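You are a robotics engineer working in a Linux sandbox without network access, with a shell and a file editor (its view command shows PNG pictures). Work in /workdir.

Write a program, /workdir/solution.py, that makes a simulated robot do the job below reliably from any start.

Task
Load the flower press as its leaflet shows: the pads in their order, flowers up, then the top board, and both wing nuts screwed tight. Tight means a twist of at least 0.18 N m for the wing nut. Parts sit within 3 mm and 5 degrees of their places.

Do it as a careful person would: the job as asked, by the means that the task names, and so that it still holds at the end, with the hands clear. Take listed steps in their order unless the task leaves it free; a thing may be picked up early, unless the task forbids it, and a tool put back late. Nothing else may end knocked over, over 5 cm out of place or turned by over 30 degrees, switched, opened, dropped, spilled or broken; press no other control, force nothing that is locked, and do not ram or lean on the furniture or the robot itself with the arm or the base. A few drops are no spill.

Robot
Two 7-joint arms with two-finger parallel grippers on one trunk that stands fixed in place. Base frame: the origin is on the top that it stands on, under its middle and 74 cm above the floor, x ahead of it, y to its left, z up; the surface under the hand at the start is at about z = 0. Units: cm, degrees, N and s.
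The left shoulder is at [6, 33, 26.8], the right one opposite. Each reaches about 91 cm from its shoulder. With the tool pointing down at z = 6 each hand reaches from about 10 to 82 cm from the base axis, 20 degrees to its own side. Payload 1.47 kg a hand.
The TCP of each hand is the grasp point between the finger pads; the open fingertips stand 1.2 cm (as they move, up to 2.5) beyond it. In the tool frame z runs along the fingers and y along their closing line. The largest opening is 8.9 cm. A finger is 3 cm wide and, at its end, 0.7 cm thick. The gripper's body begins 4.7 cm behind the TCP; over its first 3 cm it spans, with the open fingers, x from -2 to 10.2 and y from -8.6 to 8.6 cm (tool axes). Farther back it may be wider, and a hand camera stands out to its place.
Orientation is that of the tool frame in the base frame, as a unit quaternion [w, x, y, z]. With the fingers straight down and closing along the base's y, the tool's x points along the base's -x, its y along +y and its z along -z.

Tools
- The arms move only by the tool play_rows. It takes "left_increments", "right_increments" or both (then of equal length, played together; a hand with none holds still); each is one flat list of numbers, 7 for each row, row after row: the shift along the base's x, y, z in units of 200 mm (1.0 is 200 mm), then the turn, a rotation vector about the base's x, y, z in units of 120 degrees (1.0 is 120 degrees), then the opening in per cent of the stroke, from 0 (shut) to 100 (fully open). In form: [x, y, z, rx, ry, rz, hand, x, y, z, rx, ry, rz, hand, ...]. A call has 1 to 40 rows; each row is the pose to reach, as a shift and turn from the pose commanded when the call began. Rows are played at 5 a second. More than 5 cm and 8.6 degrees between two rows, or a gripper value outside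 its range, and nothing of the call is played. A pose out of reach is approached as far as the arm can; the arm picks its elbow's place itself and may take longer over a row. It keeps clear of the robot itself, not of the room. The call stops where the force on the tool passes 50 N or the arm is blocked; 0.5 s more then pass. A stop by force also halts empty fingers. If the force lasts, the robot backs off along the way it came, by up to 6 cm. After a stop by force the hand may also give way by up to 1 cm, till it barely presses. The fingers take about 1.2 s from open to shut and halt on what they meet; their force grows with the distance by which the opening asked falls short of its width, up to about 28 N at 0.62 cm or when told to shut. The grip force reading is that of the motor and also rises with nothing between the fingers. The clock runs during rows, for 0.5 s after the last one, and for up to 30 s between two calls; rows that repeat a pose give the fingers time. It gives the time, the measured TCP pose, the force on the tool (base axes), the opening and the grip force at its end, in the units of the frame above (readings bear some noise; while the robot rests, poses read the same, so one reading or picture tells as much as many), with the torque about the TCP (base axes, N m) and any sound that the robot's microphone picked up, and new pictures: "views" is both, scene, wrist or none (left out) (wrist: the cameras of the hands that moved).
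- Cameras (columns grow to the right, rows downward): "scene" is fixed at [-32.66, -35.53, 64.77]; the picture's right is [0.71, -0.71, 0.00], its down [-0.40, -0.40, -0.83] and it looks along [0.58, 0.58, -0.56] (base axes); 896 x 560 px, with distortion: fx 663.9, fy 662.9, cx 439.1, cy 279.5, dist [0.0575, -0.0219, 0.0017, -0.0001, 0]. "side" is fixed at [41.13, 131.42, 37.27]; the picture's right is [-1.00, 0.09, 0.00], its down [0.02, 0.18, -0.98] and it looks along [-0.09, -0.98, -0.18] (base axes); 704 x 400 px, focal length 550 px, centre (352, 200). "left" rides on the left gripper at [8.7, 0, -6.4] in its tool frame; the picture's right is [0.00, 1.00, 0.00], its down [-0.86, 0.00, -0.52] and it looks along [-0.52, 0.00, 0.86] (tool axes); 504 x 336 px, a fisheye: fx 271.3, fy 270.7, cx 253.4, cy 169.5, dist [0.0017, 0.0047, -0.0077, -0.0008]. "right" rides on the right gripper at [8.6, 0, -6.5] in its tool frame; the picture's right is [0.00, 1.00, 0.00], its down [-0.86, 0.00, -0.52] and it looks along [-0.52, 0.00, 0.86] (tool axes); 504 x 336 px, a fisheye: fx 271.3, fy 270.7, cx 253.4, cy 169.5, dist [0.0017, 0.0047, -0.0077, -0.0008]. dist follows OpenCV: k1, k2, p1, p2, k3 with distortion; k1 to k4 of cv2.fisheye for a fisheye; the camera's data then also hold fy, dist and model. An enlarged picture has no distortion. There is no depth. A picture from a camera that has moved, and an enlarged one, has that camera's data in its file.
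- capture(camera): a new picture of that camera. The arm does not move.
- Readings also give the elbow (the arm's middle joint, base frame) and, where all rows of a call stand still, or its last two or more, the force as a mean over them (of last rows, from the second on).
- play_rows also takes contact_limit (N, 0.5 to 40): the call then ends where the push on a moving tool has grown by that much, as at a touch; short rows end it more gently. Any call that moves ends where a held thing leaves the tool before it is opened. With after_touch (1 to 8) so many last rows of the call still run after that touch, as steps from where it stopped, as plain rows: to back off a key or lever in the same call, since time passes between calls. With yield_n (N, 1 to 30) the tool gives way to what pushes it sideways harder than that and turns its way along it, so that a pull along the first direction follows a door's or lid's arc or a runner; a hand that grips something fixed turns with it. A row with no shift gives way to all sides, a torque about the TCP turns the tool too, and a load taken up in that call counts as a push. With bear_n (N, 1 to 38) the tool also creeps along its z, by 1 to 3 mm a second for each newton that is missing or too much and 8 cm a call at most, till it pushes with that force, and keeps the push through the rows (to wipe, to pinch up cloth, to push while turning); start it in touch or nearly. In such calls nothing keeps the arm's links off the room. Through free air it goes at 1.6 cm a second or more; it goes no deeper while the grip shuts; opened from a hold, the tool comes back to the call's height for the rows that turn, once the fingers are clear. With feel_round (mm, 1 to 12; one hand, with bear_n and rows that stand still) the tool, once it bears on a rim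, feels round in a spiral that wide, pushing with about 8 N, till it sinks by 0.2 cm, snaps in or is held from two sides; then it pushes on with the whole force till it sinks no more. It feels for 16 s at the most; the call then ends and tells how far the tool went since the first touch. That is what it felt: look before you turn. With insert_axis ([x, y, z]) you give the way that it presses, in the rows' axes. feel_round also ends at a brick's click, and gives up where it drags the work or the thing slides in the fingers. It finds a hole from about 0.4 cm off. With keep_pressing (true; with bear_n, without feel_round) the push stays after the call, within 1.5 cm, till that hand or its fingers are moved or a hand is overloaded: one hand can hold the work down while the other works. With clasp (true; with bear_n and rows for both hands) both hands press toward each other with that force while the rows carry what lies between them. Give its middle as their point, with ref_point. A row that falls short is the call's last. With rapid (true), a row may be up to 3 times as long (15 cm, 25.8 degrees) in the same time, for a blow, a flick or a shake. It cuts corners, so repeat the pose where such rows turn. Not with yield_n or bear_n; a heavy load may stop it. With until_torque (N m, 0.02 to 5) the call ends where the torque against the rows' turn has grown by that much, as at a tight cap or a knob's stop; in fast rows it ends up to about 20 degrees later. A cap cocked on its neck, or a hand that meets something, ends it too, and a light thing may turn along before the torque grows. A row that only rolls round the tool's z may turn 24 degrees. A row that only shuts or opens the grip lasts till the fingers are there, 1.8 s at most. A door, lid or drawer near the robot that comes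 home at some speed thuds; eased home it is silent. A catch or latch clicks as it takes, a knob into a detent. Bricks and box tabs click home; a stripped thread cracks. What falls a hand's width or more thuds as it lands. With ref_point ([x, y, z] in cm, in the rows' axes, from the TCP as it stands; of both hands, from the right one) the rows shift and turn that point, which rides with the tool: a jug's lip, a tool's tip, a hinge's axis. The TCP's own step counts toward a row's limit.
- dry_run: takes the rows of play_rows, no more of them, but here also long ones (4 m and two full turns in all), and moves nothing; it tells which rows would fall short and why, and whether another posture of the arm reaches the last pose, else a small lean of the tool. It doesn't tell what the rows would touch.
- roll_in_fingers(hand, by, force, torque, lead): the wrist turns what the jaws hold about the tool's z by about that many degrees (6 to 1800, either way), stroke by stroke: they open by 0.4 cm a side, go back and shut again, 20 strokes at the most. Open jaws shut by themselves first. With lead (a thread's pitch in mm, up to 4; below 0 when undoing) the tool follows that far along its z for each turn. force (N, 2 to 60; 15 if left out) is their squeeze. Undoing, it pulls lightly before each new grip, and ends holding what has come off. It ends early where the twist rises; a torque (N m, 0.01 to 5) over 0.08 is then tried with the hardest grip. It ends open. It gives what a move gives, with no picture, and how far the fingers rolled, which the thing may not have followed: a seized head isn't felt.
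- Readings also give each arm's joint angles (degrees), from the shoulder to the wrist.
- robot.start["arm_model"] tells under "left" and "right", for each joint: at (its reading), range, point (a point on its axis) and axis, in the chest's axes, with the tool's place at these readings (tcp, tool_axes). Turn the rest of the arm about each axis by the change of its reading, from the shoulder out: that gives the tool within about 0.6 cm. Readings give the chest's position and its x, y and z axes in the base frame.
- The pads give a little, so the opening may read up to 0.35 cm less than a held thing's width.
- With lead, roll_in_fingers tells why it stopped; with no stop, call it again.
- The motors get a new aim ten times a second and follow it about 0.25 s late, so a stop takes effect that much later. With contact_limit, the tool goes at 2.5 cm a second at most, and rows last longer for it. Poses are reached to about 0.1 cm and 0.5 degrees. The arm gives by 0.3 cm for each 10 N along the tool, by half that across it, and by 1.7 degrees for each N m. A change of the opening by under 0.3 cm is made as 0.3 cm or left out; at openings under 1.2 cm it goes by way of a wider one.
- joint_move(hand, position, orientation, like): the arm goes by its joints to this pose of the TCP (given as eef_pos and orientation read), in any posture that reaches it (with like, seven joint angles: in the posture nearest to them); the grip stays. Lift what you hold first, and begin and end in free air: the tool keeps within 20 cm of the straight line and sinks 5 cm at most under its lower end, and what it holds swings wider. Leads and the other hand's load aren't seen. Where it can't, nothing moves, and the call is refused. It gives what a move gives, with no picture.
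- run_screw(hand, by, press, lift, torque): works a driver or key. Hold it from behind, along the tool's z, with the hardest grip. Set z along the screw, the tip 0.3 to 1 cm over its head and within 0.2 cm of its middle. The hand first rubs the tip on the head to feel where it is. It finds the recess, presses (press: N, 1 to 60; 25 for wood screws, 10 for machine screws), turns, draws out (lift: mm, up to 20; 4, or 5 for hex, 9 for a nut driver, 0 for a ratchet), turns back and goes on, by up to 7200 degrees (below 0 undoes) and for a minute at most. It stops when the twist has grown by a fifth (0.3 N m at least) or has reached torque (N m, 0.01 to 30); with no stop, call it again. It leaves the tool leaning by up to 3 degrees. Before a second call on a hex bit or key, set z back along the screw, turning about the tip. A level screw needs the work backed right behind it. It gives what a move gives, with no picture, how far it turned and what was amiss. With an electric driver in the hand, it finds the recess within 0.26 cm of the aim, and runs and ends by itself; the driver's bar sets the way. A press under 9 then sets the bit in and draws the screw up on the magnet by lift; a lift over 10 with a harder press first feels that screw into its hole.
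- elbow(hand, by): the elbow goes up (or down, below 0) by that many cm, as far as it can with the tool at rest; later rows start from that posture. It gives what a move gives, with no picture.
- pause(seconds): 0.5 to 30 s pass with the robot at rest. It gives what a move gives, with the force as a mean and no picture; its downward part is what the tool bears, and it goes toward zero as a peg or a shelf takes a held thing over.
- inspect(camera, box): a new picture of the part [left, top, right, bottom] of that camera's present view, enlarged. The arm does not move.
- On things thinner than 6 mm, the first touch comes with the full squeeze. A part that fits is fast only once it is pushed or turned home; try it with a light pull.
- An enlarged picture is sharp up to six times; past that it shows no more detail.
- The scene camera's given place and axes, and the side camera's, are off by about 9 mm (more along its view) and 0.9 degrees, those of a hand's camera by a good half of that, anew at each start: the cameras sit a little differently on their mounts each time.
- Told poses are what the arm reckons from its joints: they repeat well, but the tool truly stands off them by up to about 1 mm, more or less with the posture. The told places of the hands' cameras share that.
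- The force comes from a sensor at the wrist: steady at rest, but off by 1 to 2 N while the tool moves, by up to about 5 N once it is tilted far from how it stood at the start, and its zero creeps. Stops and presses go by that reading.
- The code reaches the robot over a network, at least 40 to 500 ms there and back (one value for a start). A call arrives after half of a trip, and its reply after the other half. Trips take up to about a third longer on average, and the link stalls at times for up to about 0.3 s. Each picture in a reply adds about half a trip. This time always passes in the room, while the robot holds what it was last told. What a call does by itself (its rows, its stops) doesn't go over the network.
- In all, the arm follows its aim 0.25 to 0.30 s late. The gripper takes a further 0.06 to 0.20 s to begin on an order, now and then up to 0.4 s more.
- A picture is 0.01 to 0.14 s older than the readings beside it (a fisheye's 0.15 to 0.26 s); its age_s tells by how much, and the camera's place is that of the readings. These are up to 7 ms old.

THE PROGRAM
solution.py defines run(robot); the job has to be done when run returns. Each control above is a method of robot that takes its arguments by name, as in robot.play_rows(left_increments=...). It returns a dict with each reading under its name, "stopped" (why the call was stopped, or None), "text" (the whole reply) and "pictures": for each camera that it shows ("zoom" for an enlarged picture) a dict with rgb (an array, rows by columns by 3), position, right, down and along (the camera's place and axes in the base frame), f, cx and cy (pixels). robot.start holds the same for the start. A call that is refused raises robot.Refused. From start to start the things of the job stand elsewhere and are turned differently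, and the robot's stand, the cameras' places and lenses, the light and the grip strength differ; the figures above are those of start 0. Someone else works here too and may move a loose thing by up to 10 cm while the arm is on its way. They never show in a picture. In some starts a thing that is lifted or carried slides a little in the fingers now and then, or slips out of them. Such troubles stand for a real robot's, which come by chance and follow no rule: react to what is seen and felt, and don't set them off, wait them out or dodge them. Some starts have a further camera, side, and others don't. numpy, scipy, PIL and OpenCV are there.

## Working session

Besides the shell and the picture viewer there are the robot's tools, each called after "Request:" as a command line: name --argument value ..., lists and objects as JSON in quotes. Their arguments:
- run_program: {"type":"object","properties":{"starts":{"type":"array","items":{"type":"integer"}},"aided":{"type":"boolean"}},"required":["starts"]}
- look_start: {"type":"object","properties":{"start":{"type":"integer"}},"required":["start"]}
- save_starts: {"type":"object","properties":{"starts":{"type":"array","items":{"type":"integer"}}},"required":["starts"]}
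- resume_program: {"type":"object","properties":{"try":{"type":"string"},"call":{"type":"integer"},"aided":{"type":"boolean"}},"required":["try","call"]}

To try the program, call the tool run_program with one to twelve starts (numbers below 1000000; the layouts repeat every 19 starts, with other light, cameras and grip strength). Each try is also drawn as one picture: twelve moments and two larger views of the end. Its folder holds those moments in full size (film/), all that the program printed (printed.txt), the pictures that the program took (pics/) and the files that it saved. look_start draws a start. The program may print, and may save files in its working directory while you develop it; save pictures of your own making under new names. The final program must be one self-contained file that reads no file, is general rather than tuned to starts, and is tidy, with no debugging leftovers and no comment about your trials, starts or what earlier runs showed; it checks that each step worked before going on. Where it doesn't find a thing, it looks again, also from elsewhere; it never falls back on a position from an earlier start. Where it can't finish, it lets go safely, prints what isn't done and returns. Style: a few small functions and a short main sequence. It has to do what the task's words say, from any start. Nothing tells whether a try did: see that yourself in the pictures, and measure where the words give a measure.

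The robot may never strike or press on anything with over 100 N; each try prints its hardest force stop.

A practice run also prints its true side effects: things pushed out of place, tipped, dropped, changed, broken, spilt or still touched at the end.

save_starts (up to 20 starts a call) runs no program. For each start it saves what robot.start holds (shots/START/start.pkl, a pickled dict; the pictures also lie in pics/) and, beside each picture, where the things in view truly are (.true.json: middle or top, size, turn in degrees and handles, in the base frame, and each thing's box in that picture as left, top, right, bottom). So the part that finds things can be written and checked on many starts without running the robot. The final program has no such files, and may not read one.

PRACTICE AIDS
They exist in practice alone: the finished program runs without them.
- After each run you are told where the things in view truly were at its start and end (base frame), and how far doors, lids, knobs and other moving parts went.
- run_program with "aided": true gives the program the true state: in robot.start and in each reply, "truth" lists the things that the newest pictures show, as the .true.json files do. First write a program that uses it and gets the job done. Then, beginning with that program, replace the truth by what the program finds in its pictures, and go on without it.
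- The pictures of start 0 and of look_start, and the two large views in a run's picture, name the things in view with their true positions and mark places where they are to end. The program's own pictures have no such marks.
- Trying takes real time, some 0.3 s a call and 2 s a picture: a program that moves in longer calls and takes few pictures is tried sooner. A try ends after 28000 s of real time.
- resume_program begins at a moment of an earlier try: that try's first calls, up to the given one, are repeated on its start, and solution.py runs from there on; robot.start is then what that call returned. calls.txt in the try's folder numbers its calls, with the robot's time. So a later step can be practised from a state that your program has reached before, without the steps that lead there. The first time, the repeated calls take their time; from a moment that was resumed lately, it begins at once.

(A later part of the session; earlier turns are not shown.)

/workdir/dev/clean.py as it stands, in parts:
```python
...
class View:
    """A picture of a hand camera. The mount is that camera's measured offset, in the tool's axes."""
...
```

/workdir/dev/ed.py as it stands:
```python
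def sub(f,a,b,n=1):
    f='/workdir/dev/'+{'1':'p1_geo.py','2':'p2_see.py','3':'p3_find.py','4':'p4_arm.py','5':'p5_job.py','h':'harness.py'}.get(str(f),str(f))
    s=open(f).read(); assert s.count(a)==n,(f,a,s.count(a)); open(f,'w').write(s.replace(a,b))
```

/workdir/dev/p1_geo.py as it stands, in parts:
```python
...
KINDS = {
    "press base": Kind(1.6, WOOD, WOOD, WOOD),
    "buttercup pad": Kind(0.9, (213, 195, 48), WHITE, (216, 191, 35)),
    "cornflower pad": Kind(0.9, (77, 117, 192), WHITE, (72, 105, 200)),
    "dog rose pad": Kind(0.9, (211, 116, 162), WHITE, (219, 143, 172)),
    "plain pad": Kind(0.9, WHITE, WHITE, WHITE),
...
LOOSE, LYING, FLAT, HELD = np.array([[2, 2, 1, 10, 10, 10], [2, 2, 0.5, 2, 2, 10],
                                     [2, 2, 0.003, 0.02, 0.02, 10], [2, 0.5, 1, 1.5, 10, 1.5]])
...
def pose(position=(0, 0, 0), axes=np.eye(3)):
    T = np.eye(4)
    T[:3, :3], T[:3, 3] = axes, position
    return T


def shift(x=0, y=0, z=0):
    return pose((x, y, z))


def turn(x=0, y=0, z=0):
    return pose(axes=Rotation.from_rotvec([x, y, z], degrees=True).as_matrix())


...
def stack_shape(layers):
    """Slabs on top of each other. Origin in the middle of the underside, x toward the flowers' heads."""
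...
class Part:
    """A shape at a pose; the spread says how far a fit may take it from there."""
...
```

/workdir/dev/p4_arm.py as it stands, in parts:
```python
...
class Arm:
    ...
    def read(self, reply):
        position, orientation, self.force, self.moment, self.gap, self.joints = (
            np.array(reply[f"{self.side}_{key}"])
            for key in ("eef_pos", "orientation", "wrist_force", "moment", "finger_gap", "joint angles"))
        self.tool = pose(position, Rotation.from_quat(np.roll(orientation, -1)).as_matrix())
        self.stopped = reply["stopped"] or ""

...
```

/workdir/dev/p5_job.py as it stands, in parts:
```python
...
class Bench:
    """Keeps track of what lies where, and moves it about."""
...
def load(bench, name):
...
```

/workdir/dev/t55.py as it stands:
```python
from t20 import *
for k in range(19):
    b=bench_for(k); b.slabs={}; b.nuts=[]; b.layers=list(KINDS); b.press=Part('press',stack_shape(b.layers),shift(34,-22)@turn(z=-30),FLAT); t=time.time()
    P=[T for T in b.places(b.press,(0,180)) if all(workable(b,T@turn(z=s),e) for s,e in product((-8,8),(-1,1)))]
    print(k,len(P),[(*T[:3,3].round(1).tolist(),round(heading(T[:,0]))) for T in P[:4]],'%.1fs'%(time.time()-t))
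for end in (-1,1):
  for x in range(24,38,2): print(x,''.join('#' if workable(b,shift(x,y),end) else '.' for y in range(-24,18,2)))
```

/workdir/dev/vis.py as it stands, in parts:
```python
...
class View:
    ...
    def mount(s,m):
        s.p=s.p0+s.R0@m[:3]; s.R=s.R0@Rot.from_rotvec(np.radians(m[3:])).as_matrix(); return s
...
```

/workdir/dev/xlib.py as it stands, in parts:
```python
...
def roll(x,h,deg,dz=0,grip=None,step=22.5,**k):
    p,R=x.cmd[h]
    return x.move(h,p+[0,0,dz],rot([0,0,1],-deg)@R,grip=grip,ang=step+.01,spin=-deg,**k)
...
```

```bash
cd /workdir/dev && cat > e5.py <<'EOF'
from ed import sub
sub(5,"(size + 1.5) for size","(size + 1) for size")
sub(5,"product(range(24, 36, 2), range(-24, 16, 2), yaws)","product(range(24, 36, 2), range(-24, 16), yaws)")
sub(5,"if np.ptp(under) == 0 and clearance > 0.5:","if np.ptp(under) == 0 and clearance > 1:")
EOF
python3 e5.py && ./build.sh && timeout 500 python3 t55.py | awk 'NR<=19{printf "%s:%s ",$1,$2}'; cat > preset.py <<'EOF'

# ======== resume preset (development only)
_P = eval(open('/workdir/dev/preset.txt').read())
_old_init, _old_attempt, _SKIP = Bench.__init__, attempt, [_P.get('skip', 0)]
def _init(self, robot):
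    st = pickle.load(open('/workdir/shots/%d/start.pkl' % _P['start'], 'rb'))
    for k in ('arm_model', 'pictures', 'chest position'): robot.start[k] = st[k]
    _old_init(self, robot)
    for a in (self.left, self.right): a.opening = float(a.gap); a.camera.told = View(st['pictures'][a.side], pose(st[a.side + '_eef_pos'], Rotation.from_quat(np.roll(st[a.side + '_orientation'], -1)).as_matrix()), 8, a.mount).told
    self.left.mount[:] = _P['mount']; self.calibrated = True; self.layers = list(KINDS)[:_P['layers']]
    x, y, z, yaw = _P['press']; self.press = Part('press', stack_shape(self.layers), shift(x, y, z) @ turn(z=yaw), FLAT)
Bench.__init__ = _init
def attempt(bench, step):
    _SKIP[0] -= 1
    if _SKIP[0] < -_P.get('steps', 99): raise SystemExit
    return _SKIP[0] >= 0 or _old_attempt(bench, step)
EOF
cat > build.sh <<'EOF'
#!/bin/bash
cd /workdir; cat dev/p1_geo.py dev/p2_see.py dev/p3_find.py dev/p4_arm.py dev/p5_job.py > dev/clean.py
if [ "$1" = clean ]; then cp dev/clean.py solution.py; elif [ -n "$1" ]; then cat dev/clean.py dev/harness.py "${@/#/dev/}" > solution.py; else cat dev/clean.py dev/harness.py > solution.py; fi
python3 -m py_compile solution.py && wc -l dev/clean.py
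EOF
grep -m1 "survey \[" ../runs/012_start26/trace.txt; python3 - <<'EOF'
import pickle
L=pickle.load(open('/workdir/runs/012_start26/log.pkl','rb'))
open('/workdir/dev/preset.txt','w').write(repr(dict(start=26,layers=6,press=(34.6,-23.5,0,-32),skip=7,steps=1,mount=L[-1]['mount'].tolist())))
EOF
./build.sh preset.py
```

```text
1143 dev/clean.py
0:40 1:24 2:64 3:40 4:30 5:40 6:60 7:40 8:48 9:50 10:24 11:40 12:40 13:48 14:8 15:48 16:72 17:48 18:66    . 2.3 r travel<travel<rest<survey [ 48.55 -12.69  38.83] yaw 90 lean 5 F [ 0.1 -0.1  0. ] Mz 0.00 gap 8.87 J [ 32  -5  -5  97  -1  83 -64]  
1143 dev/clean.py
```

Request:
save_starts --starts '[26]'

```text
shots/26: start.pkl, pics/000_scene.true.json, pics/000_right.true.json, pics/000_left.true.json, pics/000_side.true.json
```

Request:
resume_program --try "012_start26" --call 262 --aided true

```text
start 26: the program ran to its end; ended at 762 s after 178 calls; force stops 0; side effects: none; picture: runs/014_start26/film.png
truly, at the start (base frame, cm): press base middle [18.3, 18.9, 4.8], turned -90.0 degrees; buttercup pad middle [33.7, 8.4, 1.3], turned 0.0 degrees; cornflower pad middle [34.0, 37.5, 1.3], turned 0.0 degrees; dog rose pad middle [33.7, 17.4, 1.3], turned 0.0 degrees; plain pad middle [33.7, 26.4, 1.3], turned 0.0 degrees; top board middle [31.4, -8.1, 1.2], turned 147.0 degrees; wing nut middle [11.6, -5.7, 0.8], turned 107.0 degrees; wing nut middle [17.0, -11.5, 1.1], turned -52.0 degrees; leaflet middle [55.4, 17.9, 13.3], turned -90.0 degrees; craft board middle [28.8, 17.8, 0.4], turned -90.0 degrees; welcome sign middle [61.7, -21.4, 2.5], turned -90.0 degrees
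truly, at the end (base frame, cm): press base middle [34.8, -23.7, 4.0], turned -31.0 degrees; buttercup pad middle [34.9, -23.7, 2.1], turned -31.0 degrees; cornflower pad middle [34.9, -23.7, 2.9], turned -31.0 degrees; dog rose pad middle [34.9, -23.6, 3.8], turned -31.0 degrees; plain pad middle [34.9, -23.6, 4.7], turned -31.0 degrees; top board middle [34.9, -23.7, 5.8], turned -31.0 degrees; wing nut middle [41.2, -27.5, 7.7], turned 90.0 degrees; wing nut middle [28.5, -19.9, 7.7], turned -92.0 degrees; welcome sign middle [61.7, -21.4, 2.5], turned -90.0 degrees; ironing basket middle [51.7, -51.1, 4.5], turned 0.0 degrees
762:Not done: clock cap | 762:clock 762.1 cpu 47
```

```bash
cd /workdir/runs && grep -v "pic \|travel<\|rest<" 014_start26/trace.txt | grep "plan \|wing n\|Setback\|==>\|feel<p\|close_on\|locate" | cut -c1-200 | head -60
```

```text
485.2 find_nut [0.4s] [ 28.43 -19.69   8.  ] -> wing n [ 28.3  -19.62   7.87] y88 t2 err [0.1  0.18 0.17] y1.0 t0
496.7 find_nut [1.5s] [12.2 -5.6  1.3] -> wing n [11.54 -5.7   0.8 ] y-73 t125 err [-0.06 -0.   -0.  ] y-0.1 t124
      wing n [ 28.3  -19.62   7.87] y88 t2 err [0.1  0.18 0.17] y1.0 t0
      wing n [11.54 -5.7   0.8 ] y-73 t125 err [-0.06 -0.   -0.  ] y-0.1 t124
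496.7 plan [0.0s] wing nut none
496.7 plan [0.8s] wing nut left grasp [  0.     1.61   0.2  -97.52  97.52  45.48] w3.9 goal [30.    4.    1.68] y-1 t90
   . 500.2 l move<rise<pick<relocate [12.85 -7.48 14.05] yaw -70 lean 0 F [ 0.4  1.2 -0.1] Mz -0.01 gap 4.81 J [ 78  -4   2 137   0  47  10]  
   . 501.2 l grip<pick<relocate<set_aside [12.85 -7.48 14.04] yaw -70 lean 0 F [ 0.7  1.2 -0.2] Mz -0.01 gap 5.28 J [ 78  -4   2 137   0  47  10]  
504.7 look_again [0.2s] wing n [11.61 -5.82  0.76] y-73 t126 err [ 0.01 -0.12 -0.04] y-0.1 t124
   . 508.9 l feel<pick<relocate<set_aside [11.67 -5.83  5.49] yaw 17 lean 5 F [ 0.6  1.2 -0.2] Mz 0.00 gap 5.28 J [ 79   4   1 145   9  31  89]  
   . 511.1 l feel<pick<relocate<set_aside [11.49 -5.84  2.58] yaw 17 lean 4 F [0.7 1.2 0. ] Mz 0.02 gap 5.28 J [ 79   9   2 145   9  25  89]  
   . 512.4 l grip<close_on<pick<relocate [11.49 -5.88  2.58] yaw 17 lean 4 F [0.7 1.  0.2] Mz -0.01 gap 3.83 J [ 79   9   2 145   9  25  89]  
   . 514.0 l move<pick<relocate<set_aside [11.42 -5.86 12.81] yaw 17 lean 4 F [ 0.5  1.  -0.7] Mz -0.01 gap 3.83 J [ 78  -6   2 142   7  44  92]  
   . 516.4 l move<relocate<set_aside<start_nut [29.99 -5.9  12.78] yaw 17 lean 4 F [ 0.2  1.  -0.8] Mz 0.00 gap 3.83 J [ 64   6  -8 127   6  48  69]  
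   . 523.2 l feel<put<relocate<set_aside [30.12  3.77  3.73] yaw 88 lean 40 F [ 2.6  1.8 -1.2] Mz -0.27 gap 3.83 J [ 40   4   0 154  98  32  39] row 21 (left hand): the force on the tool changed by as
   . 524.4 l grip<release<put<relocate [30.12  3.76  3.72] yaw 88 lean 40 F [ 2.6  1.9 -0.9] Mz -0.26 gap 5.63 J [ 40   4   0 154  98  32  39]  
526.0 start_nut [1.4s] ==> False {'end': 1}
566.0 find_nut [0.3s] [ 28.44 -19.67   8.  ] -> wing n [ 28.28 -19.59   7.79] y88 t2 err [0.08 0.21 0.09] y0.8 t0
575.9 find_nut [1.1s] [30.4  2.6  1.3] -> wing n [30.35  2.58  1.68] y1 t90 err [ 0.15  0.18 -0.02] y1.0 t90
      wing n [ 28.28 -19.59   7.79] y88 t2 err [0.08 0.21 0.09] y0.8 t0
      wing n [30.35  2.58  1.68] y1 t90 err [ 0.15  0.18 -0.02] y1.0 t90
575.9 plan [0.0s] wing nut none
575.9 plan [0.5s] wing nut left grasp [  0.     2.1    1.55 -69.28 -69.28 -69.28] w3.9 goal [30.    4.    1.27] y-11 t33
   . 578.6 l move<rise<pick<relocate [28.37  2.6  14.  ] yaw 181 lean 0 F [ 0.5  1.4 -0.3] Mz -0.01 gap 5.63 J [  55  -10   -1  144    0   47 -126]  
   . 579.9 l grip<pick<relocate<set_aside [28.37  2.6  14.  ] yaw 181 lean 0 F [ 0.5  1.3 -0.3] Mz -0.01 gap 5.25 J [  55  -10   -1  144    0   47 -126]  
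583.2 look_again [0.1s] wing n [30.15  2.57  1.67] y0 t93 err [-0.05  0.17 -0.03] y0.3 t90
   . 587.0 l feel<pick<relocate<set_aside [31.35  1.84  6.64] yaw -89 lean 14 F [ 0.4  1.3 -0.5] Mz 0.04 gap 5.25 J [ 47  10   0 132  10  49 -50]  
   . 589.0 l feel<pick<relocate<set_aside [30.62  2.02  3.79] yaw -90 lean 14 F [ 0.3  1.  -0.4] Mz 0.03 gap 5.25 J [ 47  14   1 134  11  44 -51]  
   . 590.4 l grip<close_on<pick<relocate [30.64  1.99  3.76] yaw -90 lean 14 F [1.2 0.9 1.9] Mz 0.04 gap 3.83 J [ 47  14   1 134  11  44 -51]  
   . 591.8 l move<pick<relocate<set_aside [30.58  2.05 13.19] yaw -90 lean 14 F [ 0.4  1.1 -0.5] Mz 0.03 gap 3.83 J [ 46   2   1 130   9  60 -48]  
   . 599.1 l feel<put<relocate<set_aside [30.52  4.9   3.62] yaw 259 lean 58 F [ 3.6  2.7 -0.4] Mz -0.38 gap 3.83 J [  22   14    1  150   88   57 -154] row 21 (left hand): the force on the tool chang
   . 600.4 l grip<release<put<relocate [30.44  4.9   3.63] yaw 259 lean 58 F [ 3.4  2.4 -1.2] Mz -0.38 gap 5.68 J [  22   14    1  150   88   57 -154]  
602.2 start_nut [1.0s] ==> False {'end': 1}
639.4 find_nut [0.4s] [ 28.38 -19.64   8.  ] -> wing n [ 28.26 -19.58   8.03] y88 t1 err [0.06 0.22 0.33] y0.5 t0
649.6 find_nut [0.4s] [30.   3.4  1.3] -> wing n [29.94  3.74  1.92] y167 t1 err [0.14 0.14 0.02] y-0.0 t0
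      wing n [ 28.26 -19.58   8.03] y88 t1 err [0.06 0.22 0.33] y0.5 t0
      wing n [29.94  3.74  1.92] y167 t1 err [0.14 0.14 0.02] y-0.0 t0
649.6 plan [0.0s] wing nut left grasp [ 0.    0.    2.71 -0.    0.    0.  ] w1.8 goal [ 40.99 -27.39   7.25] y90 t0
654.5 look_again [0.1s] wing n [29.99  3.74  1.92] y167 t1 err [0.19 0.14 0.02] y0.3 t0
   . 658.4 l feel<pick<start_nut [29.81  3.77  6.48] yaw 167 lean 2 F [0.5 1.6 0. ] Mz -0.01 gap 3.16 J [  50    0    1  149   -2   30 -140]  
   . 660.1 l feel<pick<start_nut [29.91  3.78  3.5 ] yaw 167 lean 2 F [ 0.6  1.2 -0.3] Mz -0.01 gap 3.16 J [  50    5    1  149   -2   24 -140]  
   . 661.5 l grip<close_on<pick<start_nut [29.91  3.78  3.49] yaw 167 lean 1 F [ 0.4  1.4 -0.1] Mz -0.01 gap 1.80 J [  50    5    1  149   -1   25 -141]  
672.1 locate [0.1s] wing nut 0.82 in tool [-0.11 -0.21 -0.19 -0.04 -0.54  0.3 ]
672.1 locate [0.0s] bolt 1.00 in tool [-0.1  -0.05 -1.97  0.16  0.   -1.29]
681.2 find_nut [0.4s] [ 40.99 -27.39   8.  ] -> wing n [ 41.12 -27.46   8.2 ] y90 t1 err [ 0.22  0.04 -0.  ] y0.2 t0
   . 689.7 l grip<close_on<grip_nut<start_nut [ 41.08 -27.49   9.57] yaw -90 lean 0 F [-2.2  1.4  0. ] Mz 0.00 gap 1.80 J [ 59  57   2  52  -2  71 -29]  
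762.1 start_nut [1.9s] ==> True {'end': 1}
```

```bash
cd /workdir/dev && ls -la ../solution.py && grep -c "resume preset" ../solution.py; grep -n "HELD\|def workable\|def fence_at\|median_filter" clean.py | cut -c1-140
```

```text
-rw-r--r-- 1 agent agent 60546 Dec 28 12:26 ../solution.py
1
15:from scipy.ndimage import median_filter
30:LOOSE, LYING, FLAT, HELD = np.array([[2, 2, 1, 10, 10, 10], [2, 2, 0.5, 2, 2, 10],
458:    if part.spread is HELD:
521:    usual = np.max([median_filter(yellow, size) for size in ((1, 45, 1), (1, 1, 45))], 0)
979:    slab.pose, slab.spread = arm.tool @ inv(grip), HELD
1085:def fence_at(T, end):
1090:def workable(bench, T, end):
```

```bash
cd /workdir/dev && ./build.sh && grep -c "resume preset" ../solution.py
```

```text
1143 dev/clean.py
0
```

Request:
run_program --starts '[38,39,41,43,47,48,50,54,56,42,52,49]' --aided true

```text
start 38: the program ran to its end; ended at 1056 s after 520 calls; force stops 0; side effects: none; picture: runs/015_start38/film.png
truly, at the start (base frame, cm): press base middle [18.3, 18.9, 4.8], turned -90.0 degrees; buttercup pad middle [33.7, 8.4, 1.3], turned 0.0 degrees; cornflower pad middle [33.7, 35.4, 1.3], turned 0.0 degrees; dog rose pad middle [33.7, 17.4, 1.3], turned 0.0 degrees; plain pad middle [33.7, 26.4, 1.3], turned 0.0 degrees; top board middle [38.3, -7.7, 1.2], turned -84.0 degrees; wing nut middle [14.6, -11.6, 1.1], turned -155.0 degrees; wing nut middle [22.1, -3.1, 1.9], turned 19.0 degrees; leaflet middle [55.4, 17.9, 13.3], turned -90.0 degrees; craft board middle [28.8, 17.8, 0.4], turned -90.0 degrees; welcome sign middle [61.7, -21.4, 2.5], turned -90.0 degrees
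truly, at the end (base frame, cm): press base middle [30.7, 4.1, 4.8], turned -2.0 degrees; buttercup pad middle [30.8, 4.1, 2.8], turned -2.0 degrees; cornflower pad middle [30.6, 4.1, 3.7], turned -2.0 degrees; dog rose pad middle [30.6, 4.1, 4.6], turned -2.0 degrees; plain pad middle [30.6, 4.1, 5.5], turned -2.0 degrees; top board middle [30.6, 4.1, 6.6], turned -2.0 degrees; wing nut middle [38.1, 3.8, 8.3], turned 149.0 degrees; wing nut middle [23.3, 4.4, 8.3], turned 4.0 degrees; craft board middle [28.8, 17.8, 0.4], turned -90.0 degrees; leaflet middle [55.4, 17.9, 13.3], turned -90.0 degrees; welcome sign middle [61.7, -21.4, 2.5], turned -90.0 degrees
183:stopped in row 4 (left hand): the held thing left the tool;  | 826:joint_move was refused: it found no way there; nothing moved | 895:joint_move was refused: it found no way there; nothing moved | 1056:The press is loaded and tight. | 1056:clock 1056.3 cpu 83

start 39: the program ran to its end; ended at 821 s after 408 calls; force stops 0; side effects: none; picture: runs/015_start39/film.png
truly, at the start (base frame, cm): press base middle [21.5, 30.8, 4.8], turned 76.0 degrees; buttercup pad middle [38.1, 18.9, 1.3], turned 0.0 degrees; cornflower pad middle [38.3, 45.9, 1.3], turned 0.0 degrees; dog rose pad middle [17.8, -1.8, 0.5], turned 170.0 degrees; plain pad middle [38.2, 36.9, 1.3], turned 0.0 degrees; top board middle [38.0, 9.9, 1.4], turned 0.0 degrees; wing nut middle [24.7, 9.6, 1.9], turned -169.0 degrees; wing nut middle [41.2, -3.4, 1.1], turned -62.0 degrees; craft board middle [33.2, 28.3, 0.4], turned -90.0 degrees; leaflet middle [60.3, 27.7, 13.3], turned -88.0 degrees
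truly, at the end (base frame, cm): press base middle [30.1, 2.0, 4.0], turned -4.0 degrees; buttercup pad middle [30.1, 2.0, 2.0], turned -4.0 degrees; cornflower pad middle [30.2, 2.0, 2.9], turned -4.0 degrees; dog rose pad middle [30.1, 2.0, 3.8], turned -3.0 degrees; plain pad middle [30.1, 2.0, 4.7], turned -3.0 degrees; top board middle [30.1, 2.0, 5.8], turned -3.0 degrees; wing nut middle [22.7, 2.5, 7.5], turned 126.0 degrees; wing nut middle [37.5, 1.5, 7.5], turned 88.0 degrees; craft board middle [33.2, 28.3, 0.4], turned -90.0 degrees; leaflet middle [60.3, 27.7, 13.3], turned -88.0 degrees; welcome sign middle [66.7, -11.4, 2.5], turned -90.0 degrees
821:The press is loaded and tight. | 821:clock 821.3 cpu 49

start 41: the program ran to its end; ended at 1031 s after 468 calls; force stops 0; side effects: none; picture: runs/015_start41/film.png
truly, at the start (base frame, cm): press base middle [14.7, 12.4, 4.7], turned 127.0 degrees; buttercup pad middle [33.3, 9.4, 1.3], turned 2.0 degrees; cornflower pad middle [32.5, 36.4, 1.3], turned 2.0 degrees; dog rose pad middle [33.1, 18.4, 1.3], turned 2.0 degrees; plain pad middle [32.8, 27.4, 1.3], turned 2.0 degrees; top board middle [34.5, -9.4, 1.1], turned -113.0 degrees; wing nut middle [15.8, -12.0, 1.1], turned -110.0 degrees; wing nut middle [22.0, -3.6, 1.9], turned -174.0 degrees; leaflet middle [55.1, 17.9, 13.3], turned -89.0 degrees; craft board middle [28.1, 18.6, 0.4], turned -88.0 degrees; welcome sign middle [61.7, -21.4, 2.5], turned -90.0 degrees
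truly, at the end (base frame, cm): press base middle [30.2, 3.7, 4.8], turned 178.0 degrees; buttercup pad middle [30.3, 3.7, 2.8], turned -1.0 degrees; cornflower pad middle [30.3, 3.7, 3.7], turned -1.0 degrees; dog rose pad middle [30.3, 3.7, 4.6], turned -1.0 degrees; plain pad middle [30.3, 3.7, 5.5], turned -1.0 degrees; top board middle [30.3, 3.7, 6.6], turned -1.0 degrees; wing nut middle [22.8, 3.9, 8.3], turned 148.0 degrees; wing nut middle [37.6, 3.5, 8.3], turned 120.0 degrees; craft board middle [28.1, 18.6, 0.4], turned -88.0 degrees; leaflet middle [55.1, 17.9, 13.3], turned -89.0 degrees; welcome sign middle [61.7, -21.4, 2.5], turned -90.0 degrees
156:the left arm fell short: stopped (left hand): the held thing | 1031:The press is loaded and tight. | 1031:clock 1031.3 cpu 66

start 43: the program ran to its end; ended at 1085 s after 536 calls; force stops 0; side effects: none; picture: runs/015_start43/film.png
truly, at the start (base frame, cm): press base middle [15.5, -10.5, 4.4], turned -75.0 degrees; buttercup pad middle [33.7, 8.4, 1.3], turned 0.0 degrees; cornflower pad middle [33.7, 35.4, 1.3], turned 0.0 degrees; dog rose pad middle [14.4, 18.4, 1.3], turned 50.0 degrees; plain pad middle [33.7, 26.4, 1.3], turned 0.0 degrees; top board middle [33.7, -0.6, 1.4], turned 0.0 degrees; wing nut middle [24.9, -9.2, 1.1], turned 86.0 degrees; wing nut middle [35.2, -9.6, 1.1], turned 135.0 degrees; leaflet middle [55.4, 17.9, 13.3], turned -90.0 degrees; welcome sign middle [61.7, -21.4, 2.5], turned -90.0 degrees; craft board middle [28.8, 17.8, 0.4], turned -90.0 degrees
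truly, at the end (base frame, cm): press base middle [30.1, 3.7, 4.8], turned -3.0 degrees; buttercup pad middle [30.1, 3.7, 2.8], turned -3.0 degrees; cornflower pad middle [30.1, 3.8, 3.7], turned -3.0 degrees; dog rose pad middle [30.1, 3.8, 4.6], turned -3.0 degrees; plain pad middle [30.1, 3.8, 5.5], turned -3.0 degrees; top board middle [30.1, 3.8, 6.6], turned -3.0 degrees; wing nut middle [37.5, 3.4, 8.3], turned -91.0 degrees; wing nut middle [22.7, 4.1, 8.3], turned -63.0 degrees; craft board middle [28.8, 17.8, 0.4], turned -90.0 degrees; leaflet middle [55.4, 17.9, 13.3], turned -90.0 degrees; welcome sign middle [61.7, -21.4, 2.5], turned -90.0 degrees
140:stopped in row 4 (left hand): the held thing left the tool;  | 395:stopped in row 4 (left hand): the held thing left the tool;  | 1085:The press is loaded and tight. | 1085:clock 1085.0 cpu 105

start 47: the program ran to its end; ended at 844 s after 454 calls; force stops 0; side effects: none; picture: runs/015_start47/film.png
truly, at the start (base frame, cm): press base middle [21.3, 24.3, 4.8], turned -88.0 degrees; buttercup pad middle [37.0, 14.3, 1.3], turned 2.0 degrees; cornflower pad middle [36.2, 41.3, 1.3], turned 2.0 degrees; dog rose pad middle [36.7, 23.3, 1.3], turned 2.0 degrees; plain pad middle [36.5, 32.3, 1.3], turned 2.0 degrees; top board middle [37.2, -2.0, 1.2], turned 59.0 degrees; wing nut middle [21.3, 7.7, 1.9], turned 29.0 degrees; wing nut middle [21.2, -5.3, 1.1], turned -107.0 degrees; leaflet middle [60.4, 22.9, 13.3], turned -90.0 degrees; craft board middle [31.8, 23.6, 0.4], turned -88.0 degrees; welcome sign middle [66.7, -16.4, 2.5], turned -90.0 degrees
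truly, at the end (base frame, cm): press base middle [32.2, 6.1, 4.8], turned -3.0 degrees; buttercup pad middle [32.2, 6.1, 2.8], turned -3.0 degrees; cornflower pad middle [32.2, 6.1, 3.7], turned -3.0 degrees; dog rose pad middle [32.2, 6.1, 4.6], turned -3.0 degrees; plain pad middle [32.2, 6.1, 5.5], turned -3.0 degrees; top board middle [32.2, 6.1, 6.6], turned -3.0 degrees; wing nut middle [39.5, 5.7, 8.3], turned -93.0 degrees; wing nut middle [24.8, 6.4, 8.3], turned 113.0 degrees; craft board middle [31.8, 23.6, 0.4], turned -88.0 degrees; leaflet middle [60.4, 22.9, 13.3], turned -90.0 degrees; welcome sign middle [66.7, -16.4, 2.5], turned -90.0 degrees
57:stopped in row 4 (left hand): the held thing left the tool;  | 844:The press is loaded and tight. | 844:clock 844.4 cpu 71

start 48: the program ran to its end; ended at 1058 s after 463 calls; force stops 0; side effects: none; picture: runs/015_start48/film.png
truly, at the start (base frame, cm): press base middle [22.9, 28.0, 4.8], turned -92.0 degrees; buttercup pad middle [38.0, 17.1, 1.3], turned -2.0 degrees; cornflower pad middle [38.7, 44.1, 1.3], turned -2.0 degrees; dog rose pad middle [38.2, 26.1, 1.3], turned -2.0 degrees; plain pad middle [38.5, 35.1, 1.3], turned -2.0 degrees; top board middle [35.9, 2.4, 1.3], turned 124.0 degrees; wing nut middle [24.2, 9.8, 1.9], turned -175.0 degrees; wing nut middle [23.0, -1.9, 1.1], turned 78.0 degrees; leaflet middle [60.4, 27.9, 13.3], turned -90.0 degrees; welcome sign middle [66.7, -11.4, 2.5], turned -90.0 degrees; craft board middle [33.3, 26.6, 0.4], turned -92.0 degrees
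truly, at the end (base frame, cm): press base middle [34.1, 9.0, 4.8], turned 179.0 degrees; buttercup pad middle [34.1, 9.0, 2.8], turned -1.0 degrees; cornflower pad middle [34.1, 9.0, 3.7], turned -1.0 degrees; dog rose pad middle [34.1, 9.0, 4.6], turned -1.0 degrees; plain pad middle [34.1, 9.0, 5.5], turned 179.0 degrees; top board middle [34.1, 9.0, 6.6], turned -1.0 degrees; wing nut middle [41.5, 8.9, 8.3], turned 73.0 degrees; wing nut middle [26.7, 9.2, 8.3], turned -81.0 degrees; craft board middle [33.3, 26.6, 0.4], turned -91.0 degrees; leaflet middle [60.4, 27.9, 13.3], turned -90.0 degrees; welcome sign middle [66.7, -11.4, 2.5], turned -90.0 degrees
355:the top board does not go over the bolts | 1057:The press is loaded and tight. | 1057:clock 1057.6 cpu 64

start 50: the program ran to its end; ended at 665 s after 403 calls; force stops 0; side effects: none; picture: runs/015_start50/film.png
truly, at the start (base frame, cm): press base middle [13.1, 18.4, 4.6], turned -11.0 degrees; buttercup pad middle [32.8, 9.0, 1.3], turned -1.0 degrees; cornflower pad middle [33.4, 36.0, 1.3], turned -1.0 degrees; dog rose pad middle [33.0, 18.0, 1.3], turned -1.0 degrees; plain pad middle [33.2, 27.0, 1.3], turned -1.0 degrees; top board middle [33.7, -3.1, 1.4], turned 7.0 degrees; wing nut middle [18.5, 10.0, 1.9], turned 36.0 degrees; wing nut middle [17.6, -9.0, 1.1], turned 57.0 degrees; leaflet middle [55.4, 17.9, 13.3], turned -90.0 degrees; craft board middle [28.1, 18.5, 0.4], turned -91.0 degrees; welcome sign middle [61.7, -21.4, 2.5], turned -90.0 degrees
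truly, at the end (base frame, cm): press base middle [34.1, -16.8, 4.0], turned 3.0 degrees; buttercup pad middle [33.4, -9.9, 0.5], turned 10.0 degrees; cornflower pad middle [33.4, 36.0, 1.3], turned -1.0 degrees; dog rose pad middle [33.0, 18.0, 1.3], turned -1.0 degrees; plain pad middle [33.2, 27.0, 1.3], turned -1.0 degrees; top board middle [33.7, -3.1, 1.4], turned 7.0 degrees; wing nut middle [18.5, 10.0, 1.9], turned 36.0 degrees; wing nut middle [17.6, -9.0, 1.1], turned 57.0 degrees; craft board middle [28.1, 18.5, 0.4], turned -91.0 degrees
135:the left arm fell short: stopped (left hand): the held thing | 188:no hand gets at the buttercup pad | 239:no hand gets at the buttercup pad | 290:no hand gets at the buttercup pad | 330:no hand gets at the buttercup pad | ... | 658:no hand gets at the buttercup pad | 665:Not done: load the buttercup pad, load the cornflower pad, l | 665:clock 665.3 cpu 158

start 54: the program ran to its end; ended at 443 s after 222 calls; force stops 0; side effects: none; picture: runs/015_start54/film.png
truly, at the start (base frame, cm): press base middle [17.9, 19.9, 4.5], turned -175.0 degrees; buttercup pad middle [38.7, 8.4, 1.3], turned 0.0 degrees; cornflower pad middle [38.7, 35.4, 1.3], turned 0.0 degrees; dog rose pad middle [38.7, 17.4, 1.3], turned 0.0 degrees; plain pad middle [38.7, 26.4, 1.3], turned 0.0 degrees; top board middle [38.7, -0.6, 1.4], turned 0.0 degrees; wing nut middle [22.2, 11.2, 1.9], turned -96.0 degrees; wing nut middle [37.3, -11.7, 1.1], turned 171.0 degrees; leaflet middle [60.1, 17.0, 13.3], turned -89.0 degrees; craft board middle [33.8, 17.8, 0.4], turned -90.0 degrees
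truly, at the end (base frame, cm): press base middle [17.9, 19.9, 4.5], turned -175.0 degrees; buttercup pad middle [38.7, 8.4, 1.3], turned 0.0 degrees; cornflower pad middle [38.7, 35.4, 1.3], turned 0.0 degrees; dog rose pad middle [38.7, 17.4, 1.3], turned 0.0 degrees; plain pad middle [38.7, 26.4, 1.3], turned 0.0 degrees; top board middle [38.7, -0.6, 1.4], turned 0.0 degrees; wing nut middle [22.2, 11.2, 1.9], turned -96.0 degrees; wing nut middle [37.3, -11.7, 1.1], turned 171.0 degrees; craft board middle [33.8, 17.8, 0.4], turned -90.0 degrees; leaflet middle [60.1, 17.0, 13.3], turned -89.0 degrees
34:the press is not to be seen as it should be | 71:the press is not to be seen as it should be | 109:the press is not to be seen as it should be | 145:the press is not to be seen as it should be | 188:the press is not to be seen as it should be | ... | 431:the press is not to be seen as it should be | 443:Not done: set out the base, load the buttercup pad, load the | 443:clock 443.0 cpu 82

start 56: the program ran to its end; ended at 820 s after 414 calls; force stops 0; side effects: none; picture: runs/015_start56/film.png
truly, at the start (base frame, cm): press base middle [21.4, 22.5, 4.8], turned -88.0 degrees; buttercup pad middle [37.1, 12.5, 1.3], turned 2.0 degrees; cornflower pad middle [36.2, 39.4, 1.3], turned 2.0 degrees; dog rose pad middle [36.8, 21.4, 1.3], turned 2.0 degrees; plain pad middle [36.5, 30.4, 1.3], turned 2.0 degrees; top board middle [36.0, -5.0, 1.1], turned -123.0 degrees; wing nut middle [20.1, -8.3, 1.1], turned -103.0 degrees; wing nut middle [19.0, 10.0, 1.9], turned -167.0 degrees; leaflet middle [60.4, 22.9, 13.3], turned -90.0 degrees; craft board middle [31.9, 21.7, 0.4], turned -88.0 degrees; welcome sign middle [66.7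, -16.4, 2.5], turned -90.0 degrees
truly, at the end (base frame, cm): press base middle [30.1, 3.9, 4.8], turned -2.0 degrees; buttercup pad middle [30.2, 3.9, 2.8], turned -2.0 degrees; cornflower pad middle [30.2, 4.0, 3.7], turned -2.0 degrees; dog rose pad middle [30.2, 4.0, 4.6], turned -2.0 degrees; plain pad middle [30.2, 4.0, 5.5], turned -2.0 degrees; top board middle [30.1, 3.9, 6.6], turned -2.0 degrees; wing nut middle [22.7, 4.2, 8.3], turned 115.0 degrees; wing nut middle [37.5, 3.7, 8.3], turned 91.0 degrees; craft board middle [31.9, 21.7, 0.4], turned -88.0 degrees; leaflet middle [60.4, 22.9, 13.3], turned -90.0 degrees; welcome sign middle [66.7, -16.4, 2.5], turned -90.0 degrees
819:The press is loaded and tight. | 819:clock 819.8 cpu 53

start 42: the program ran to its end; ended at 1048 s after 476 calls; force stops 0; side effects: none; picture: runs/015_start42/film.png
truly, at the start (base frame, cm): press base middle [18.8, 17.8, 4.7], turned -92.0 degrees; buttercup pad middle [38.2, 19.1, 1.3], turned 0.0 degrees; cornflower pad middle [38.1, 46.1, 1.3], turned 0.0 degrees; dog rose pad middle [38.2, 28.1, 1.3], turned 0.0 degrees; plain pad middle [38.1, 37.1, 1.3], turned 0.0 degrees; top board middle [38.3, 10.1, 1.4], turned 0.0 degrees; wing nut middle [25.0, 6.5, 1.9], turned 0.0 degrees; wing nut middle [25.3, 0.1, 1.1], turned -108.0 degrees; craft board middle [33.2, 28.5, 0.4], turned -90.0 degrees; leaflet middle [60.4, 27.9, 13.3], turned -90.0 degrees; welcome sign middle [66.7, -11.4, 2.5], turned -90.0 degrees
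truly, at the end (base frame, cm): press base middle [34.0, 9.8, 4.8], turned 177.0 degrees; buttercup pad middle [34.0, 9.8, 2.8], turned -3.0 degrees; cornflower pad middle [34.0, 9.8, 3.7], turned -3.0 degrees; dog rose pad middle [34.1, 9.8, 4.6], turned -3.0 degrees; plain pad middle [34.1, 9.8, 5.5], turned -3.0 degrees; top board middle [34.1, 9.8, 6.6], turned -3.0 degrees; wing nut middle [26.6, 10.2, 8.3], turned -98.0 degrees; wing nut middle [41.4, 9.4, 8.3], turned 73.0 degrees; craft board middle [33.2, 28.5, 0.4], turned -90.0 degrees; leaflet middle [60.4, 27.9, 13.3], turned -90.0 degrees; welcome sign middle [66.7, -11.4, 2.5], turned -90.0 degrees
191:the hand met something over the cornflower pad | 863:joint_move was refused: it found no way there; nothing moved | 1048:The press is loaded and tight. | 1048:clock 1048.2 cpu 75

start 52: the program ran to its end; ended at 1237 s after 667 calls; force stops 0; side effects: none; picture: runs/015_start52/film.png
truly, at the start (base frame, cm): press base middle [18.4, 29.4, 4.8], turned -89.0 degrees; buttercup pad middle [34.0, 19.2, 1.3], turned 1.0 degrees; cornflower pad middle [33.4, 46.2, 1.3], turned 1.0 degrees; dog rose pad middle [33.8, 28.2, 1.3], turned 1.0 degrees; plain pad middle [33.6, 37.2, 1.3], turned 1.0 degrees; top board middle [30.9, 3.3, 1.2], turned 37.0 degrees; wing nut middle [13.0, 6.4, 1.1], turned -44.0 degrees; wing nut middle [13.5, 12.4, 1.4], turned -179.0 degrees; welcome sign middle [61.7, -11.4, 2.5], turned -90.0 degrees; leaflet middle [55.4, 27.9, 13.3], turned -90.0 degrees; craft board middle [28.9, 28.5, 0.4], turned -89.0 degrees
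truly, at the end (base frame, cm): press base middle [30.2, -13.4, 4.0], turned -4.0 degrees; buttercup pad middle [30.3, -13.3, 2.0], turned -4.0 degrees; cornflower pad middle [30.3, -13.3, 2.9], turned -4.0 degrees; dog rose pad middle [30.3, -13.3, 3.8], turned -4.0 degrees; plain pad middle [30.3, -13.3, 4.7], turned -4.0 degrees; top board middle [30.3, -13.3, 5.8], turned -4.0 degrees; wing nut middle [30.0, 4.0, 1.1], turned 0.0 degrees; wing nut middle [13.5, 12.4, 1.4], turned -179.0 degrees; craft board middle [28.9, 28.5, 0.4], turned -89.0 degrees; leaflet middle [55.4, 27.9, 13.3], turned -90.0 degrees; welcome sign middle [61.7, -11.4, 2.5], turned -90.0 degrees
1236:Not done: start the first wing nut, start the second wing nu | 1236:clock 1236.9 cpu 224

start 49: the program ran to its end; ended at 1132 s after 548 calls; force stops 0; side effects: none; picture: runs/015_start49/film.png
truly, at the start (base frame, cm): press base middle [14.0, 18.5, 4.6], turned 170.0 degrees; buttercup pad middle [33.7, 8.4, 1.3], turned 0.0 degrees; cornflower pad middle [33.7, 35.4, 1.3], turned 0.0 degrees; dog rose pad middle [33.7, 17.4, 1.3], turned 0.0 degrees; plain pad middle [33.7, 26.4, 1.3], turned 0.0 degrees; top board middle [29.7, -7.1, 1.2], turned 78.0 degrees; wing nut middle [42.4, -0.8, 1.9], turned -170.0 degrees; wing nut middle [12.7, -0.7, 1.2], turned 11.0 degrees; leaflet middle [55.4, 17.9, 13.3], turned -90.0 degrees; welcome sign middle [61.7, -21.4, 2.5], turned -90.0 degrees; craft board middle [28.8, 17.8, 0.4], turned -90.0 degrees
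truly, at the end (base frame, cm): press base middle [30.0, 4.1, 4.8], turned 176.0 degrees; buttercup pad middle [30.0, 4.1, 2.8], turned -3.0 degrees; cornflower pad middle [30.0, 4.0, 3.7], turned -3.0 degrees; dog rose pad middle [30.0, 4.1, 4.6], turned -4.0 degrees; plain pad middle [30.0, 4.1, 5.5], turned -4.0 degrees; top board middle [30.0, 4.1, 6.6], turned -4.0 degrees; wing nut middle [22.6, 4.6, 8.3], turned 108.0 degrees; wing nut middle [37.4, 3.5, 8.3], turned -121.0 degrees; craft board middle [28.8, 17.8, 0.4], turned -90.0 degrees; leaflet middle [55.4, 17.9, 13.3], turned -90.0 degrees; welcome sign middle [61.7, -21.4, 2.5], turned -90.0 degrees
151:the hand met something over the buttercup pad | 402:the top board does not go over the bolts | 1131:The press is loaded and tight. | 1131:clock 1131.8 cpu 104
```

```bash
cd /workdir/runs && echo "== 54" && grep "calibrate\|appraise_press\|Setback" 015_start54/trace.txt | head -8 | cut -c1-170; echo "== 52"; grep "plan \[\|^      wing\|==>" 015_start52/trace.txt | sed -n '8,26p' | cut -c1-170; for s in 48 49; do echo "== $s"; grep -B22 "does not go over" 015_start$s/trace.txt | grep "thread_slab \[\|feel<thread" | cut -c1-200; grep -A70 "does not go over" 015_start$s/trace.txt | grep "thread_slab \[\|feel<thread" | cut -c1-200;  done
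```

```text
== 54
34.5 calibrate [2.7s] 0.84
Setback: the press is not to be seen as it should be
Setback: the press is not to be seen as it should be
Setback: the press is not to be seen as it should be
Setback: the press is not to be seen as it should be
Setback: the press is not to be seen as it should be
Setback: the press is not to be seen as it should be
Setback: the press is not to be seen as it should be
== 52
119.6 plan [0.6s] buttercup pad left grasp [ 0.    0.    2.28 -0.    0.    0.  ] w5.6 goal [ 30.04 -13.61   1.6 ] y-3 t0
152.5 load [1.7s] ==> True {'name': 'buttercup pad'}
152.5 plan [0.5s] cornflower pad left grasp [ 0.    0.    2.28 -0.    0.    0.  ] w5.6 goal [ 30.17 -13.64   2.5 ] y-4 t0
189.4 load [2.0s] ==> True {'name': 'cornflower pad'}
189.4 plan [0.5s] dog rose pad left grasp [ 0.    0.    2.28 -0.    0.    0.  ] w5.6 goal [ 30.2  -13.49   3.4 ] y-4 t0
224.8 load [1.9s] ==> True {'name': 'dog rose pad'}
224.8 plan [0.4s] plain pad left grasp [ 0.    0.    2.28 -0.    0.    0.  ] w5.6 goal [ 30.3  -13.39   4.3 ] y-4 t0
260.1 load [1.5s] ==> True {'name': 'plain pad'}
260.1 plan [0.5s] top board left grasp [ 0.    0.    2.28 -0.    0.    0.  ] w5.6 goal [ 30.37 -13.35   5.2 ] y-4 t0
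288.5 load [1.7s] ==> True {'name': 'top board'}
288.5 plan [0.0s] wing nut none
288.5 plan [0.4s] wing nut left grasp [ -0.65   0.     4.13  -0.   -15.     0.  ] w0.4 goal [30.  4.  0.] y-180 t0
318.5 start_nut [0.9s] ==> False {'end': -1}
      wing n [13.5  12.51  1.4 ] y-178 t36 err [-0.    0.11 -0.  ] y1.3 t38
      wing n [29.8   4.03  1.1 ] y0 t0 err [0.   0.13 0.  ] y0.0 t0
377.5 plan [0.0s] wing nut none
377.5 plan [0.6s] wing nut left grasp [ 0.    0.    3.92 -0.    0.    0.  ] w0.4 goal [30.  4.  0.] y-0 t0
403.4 start_nut [1.1s] ==> False {'end': -1}
      wing n [29.93  4.08  1.1 ] y-180 t0 err [0.03 0.08 0.  ] y0.2 t0
== 48
   . 333.8 l move<thread_slab [ 31.69 -15.2   11.6 ] yaw 196 lean 0 F [ 0.  -0.1 -1. ] Mz 0.00 gap 5.60 J [  59   22    3  108   -2   50 -100]  
   . 336.0 l feel<thread_slab [ 31.69 -15.13  10.12] yaw 196 lean 0 F [-0.5  0.5 -0.3] Mz 0.05 gap 5.60 J [  59   23    4  109   -2   48 -100] row 6 (left hand): the force on the tool changed by as mu
336.0 thread_slab [0.4s] False grip [-0.06 -0.    2.25  0.09 -0.19  0.01] press press [ 31.74 -15.13   4.  ] y16 t0 F err [ 0.14 -0.13  0.  ] y-0.6 t0
   . 337.2 l move<rise<thread_slab [ 31.68 -15.1   11.56] yaw 196 lean 0 F [ 0.  -0.3 -1.2] Mz 0.00 gap 5.60 J [  58   22    4  108   -2   50 -100]  
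   . 343.1 l move<thread_slab [ 31.75 -15.13  11.49] yaw 196 lean 0 F [ 0.   0.  -1.3] Mz 0.00 gap 5.60 J [  60   22    3  108   -2   50 -101]  
   . 345.4 l feel<thread_slab [ 31.71 -15.16  10.14] yaw 196 lean 0 F [-0.7  0.9  0.3] Mz -0.01 gap 5.60 J [  59   23    3  109   -2   48 -100] row 6 (left hand): the force on the tool changed by as m
345.4 thread_slab [0.4s] False grip [-0.05  0.    2.25  0.09  0.09  0.14] press press [ 31.74 -15.14   4.  ] y16 t0 F err [ 0.04 -0.14  0.  ] y-0.6 t0
   . 346.8 l move<rise<thread_slab [ 31.68 -15.12  11.53] yaw 196 lean 0 F [-0.1 -0.1 -1.4] Mz 0.00 gap 5.60 J [  59   22    3  108   -2   50 -100]  
   . 352.8 l move<thread_slab [ 31.68 -15.19  11.52] yaw 196 lean 0 F [-0.1 -0.1 -0.8] Mz 0.01 gap 5.60 J [  57   22    5  108   -2   50 -100]  
   . 355.0 l feel<thread_slab [ 31.71 -15.19  10.15] yaw 196 lean 0 F [-0.3 -0.1 -1.2] Mz 0.01 gap 5.60 J [  59   23    3  109   -2   49 -101] row 6 (left hand): the force on the tool changed by as mu
355.0 thread_slab [0.4s] False grip [-0.07 -0.02  2.25  0.11  0.17  0.09] press press [ 31.76 -15.15   4.  ] y16 t0 F err [ 0.16 -0.15  0.  ] y-0.7 t0
   . 447.9 l move<thread_slab [ 31.89 -15.09  11.57] yaw 197 lean 0 F [-0.2  0.  -1.5] Mz -0.01 gap 5.60 J [  60   21    2  108   -1   50 -101]  
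   . 451.6 l feel<thread_slab [ 31.85 -15.02   7.5 ] yaw 197 lean 0 F [-0.3 -0.1  0. ] Mz -0.01 gap 5.60 J [  59   25    3  110   -2   44 -100] row 12 (left hand): the force on the tool changed by as 
451.6 thread_slab [0.4s] True grip [ 0.03 -0.    2.3  -0.23  0.05  0.21] press press [ 31.8  -15.06   4.  ] y17 t0 F err [ 0.1  -0.16  0.  ] y0.1 t0
   . 487.7 l feel<thread_nut<start_nut [ 24.6  -17.23   9.84] yaw 90 lean 1 F [-0.5  0.1  0.2] Mz 0.00 gap 1.81 J [ 69  21   1 113  -2  45 161] row 8 (left hand): the force on the tool changed by as m
== 49
   . 383.5 l move<thread_slab [ 34.21 -24.18  11.78] yaw 29 lean 0 F [ 0.   0.1 -0.9] Mz 0.01 gap 5.61 J [63 39  1 81 -1 60 94]  
   . 385.5 l feel<thread_slab [ 34.21 -24.15  10.28] yaw 29 lean 0 F [-0.2  1.1  0. ] Mz -0.07 gap 5.61 J [63 40  1 82 -1 59 93] row 6 (left hand): the force on the tool changed by as much as w 
385.5 thread_slab [0.4s] False grip [ 0.05 -0.07  2.43 -0.19 -0.2   0.1 ] press press [ 34.15 -24.1    4.  ] y29 t0 F err [ 0.05 -0.1   0.  ] y-0.0 t0
   . 386.5 l move<rise<thread_slab [ 34.18 -24.14  11.71] yaw 29 lean 0 F [ 0.3  0.2 -1.3] Mz 0.00 gap 5.61 J [63 38  1 81 -1 60 94]  
   . 391.7 l move<thread_slab [ 34.2  -24.14  11.74] yaw 29 lean 0 F [ 0.5  0.1 -1.3] Mz 0.01 gap 5.61 J [63 38  1 81 -1 60 94]  
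   . 393.7 l feel<thread_slab [ 34.21 -24.19  10.28] yaw 29 lean 0 F [0.  1.3 0. ] Mz -0.07 gap 5.61 J [63 40  1 82 -1 58 94] row 6 (left hand): the force on the tool changed by as much as w 
393.7 thread_slab [0.5s] False grip [ 0.05 -0.06  2.43 -0.31 -0.48  0.19] press press [ 34.14 -24.11   4.  ] y29 t0 F err [ 0.04 -0.01  0.  ] y-0.0 t0
   . 394.7 l move<rise<thread_slab [ 34.2  -24.12  11.68] yaw 29 lean 0 F [ 0.   0.4 -1.1] Mz 0.00 gap 5.61 J [63 38  1 81 -1 60 94]  
   . 400.1 l move<thread_slab [ 34.13 -24.19  11.72] yaw 29 lean 1 F [ 0.   0.2 -1.3] Mz 0.01 gap 5.61 J [63 38  2 81 -2 60 94]  
   . 402.2 l feel<thread_slab [ 34.2  -24.22  10.34] yaw 29 lean 1 F [-0.2  1.2  0.1] Mz -0.05 gap 5.61 J [63 40  2 82 -2 58 94] row 6 (left hand): the force on the tool changed by as much as w 
402.2 thread_slab [0.6s] False grip [ 0.   -0.1   2.42 -0.32 -0.5   0.18] press press [ 34.15 -24.09   4.  ] y29 t0 F err [0.05 0.01 0.  ] y-0.1 t0
   . 493.4 l move<thread_slab [ 34.29 -23.84  11.69] yaw 31 lean 1 F [ 0.   0.3 -0.9] Mz -0.01 gap 5.61 J [63 38  0 81 -1 61 95]  
   . 496.9 l feel<thread_slab [ 34.27 -23.85   7.63] yaw 31 lean 1 F [-0.2  0.4  1. ] Mz 0.02 gap 5.61 J [64 41  0 83 -1 56 95] row 12 (left hand): the force on the tool changed by as much as  
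496.9 thread_slab [0.5s] True grip [ 0.16 -0.07  2.4   0.12 -0.7   0.1 ] press press [ 34.13 -23.84   4.  ] y31 t0 F err [0.03 0.06 0.  ] y0.8 t0
   . 529.0 l feel<thread_nut<start_nut [ 27.79 -27.56   9.86] yaw 270 lean 2 F [-0.1  0.3  0.3] Mz 0.00 gap 1.80 J [ 69  43   1  76   1  62 -21] row 8 (left hand): the force on the tool changed by as 
```

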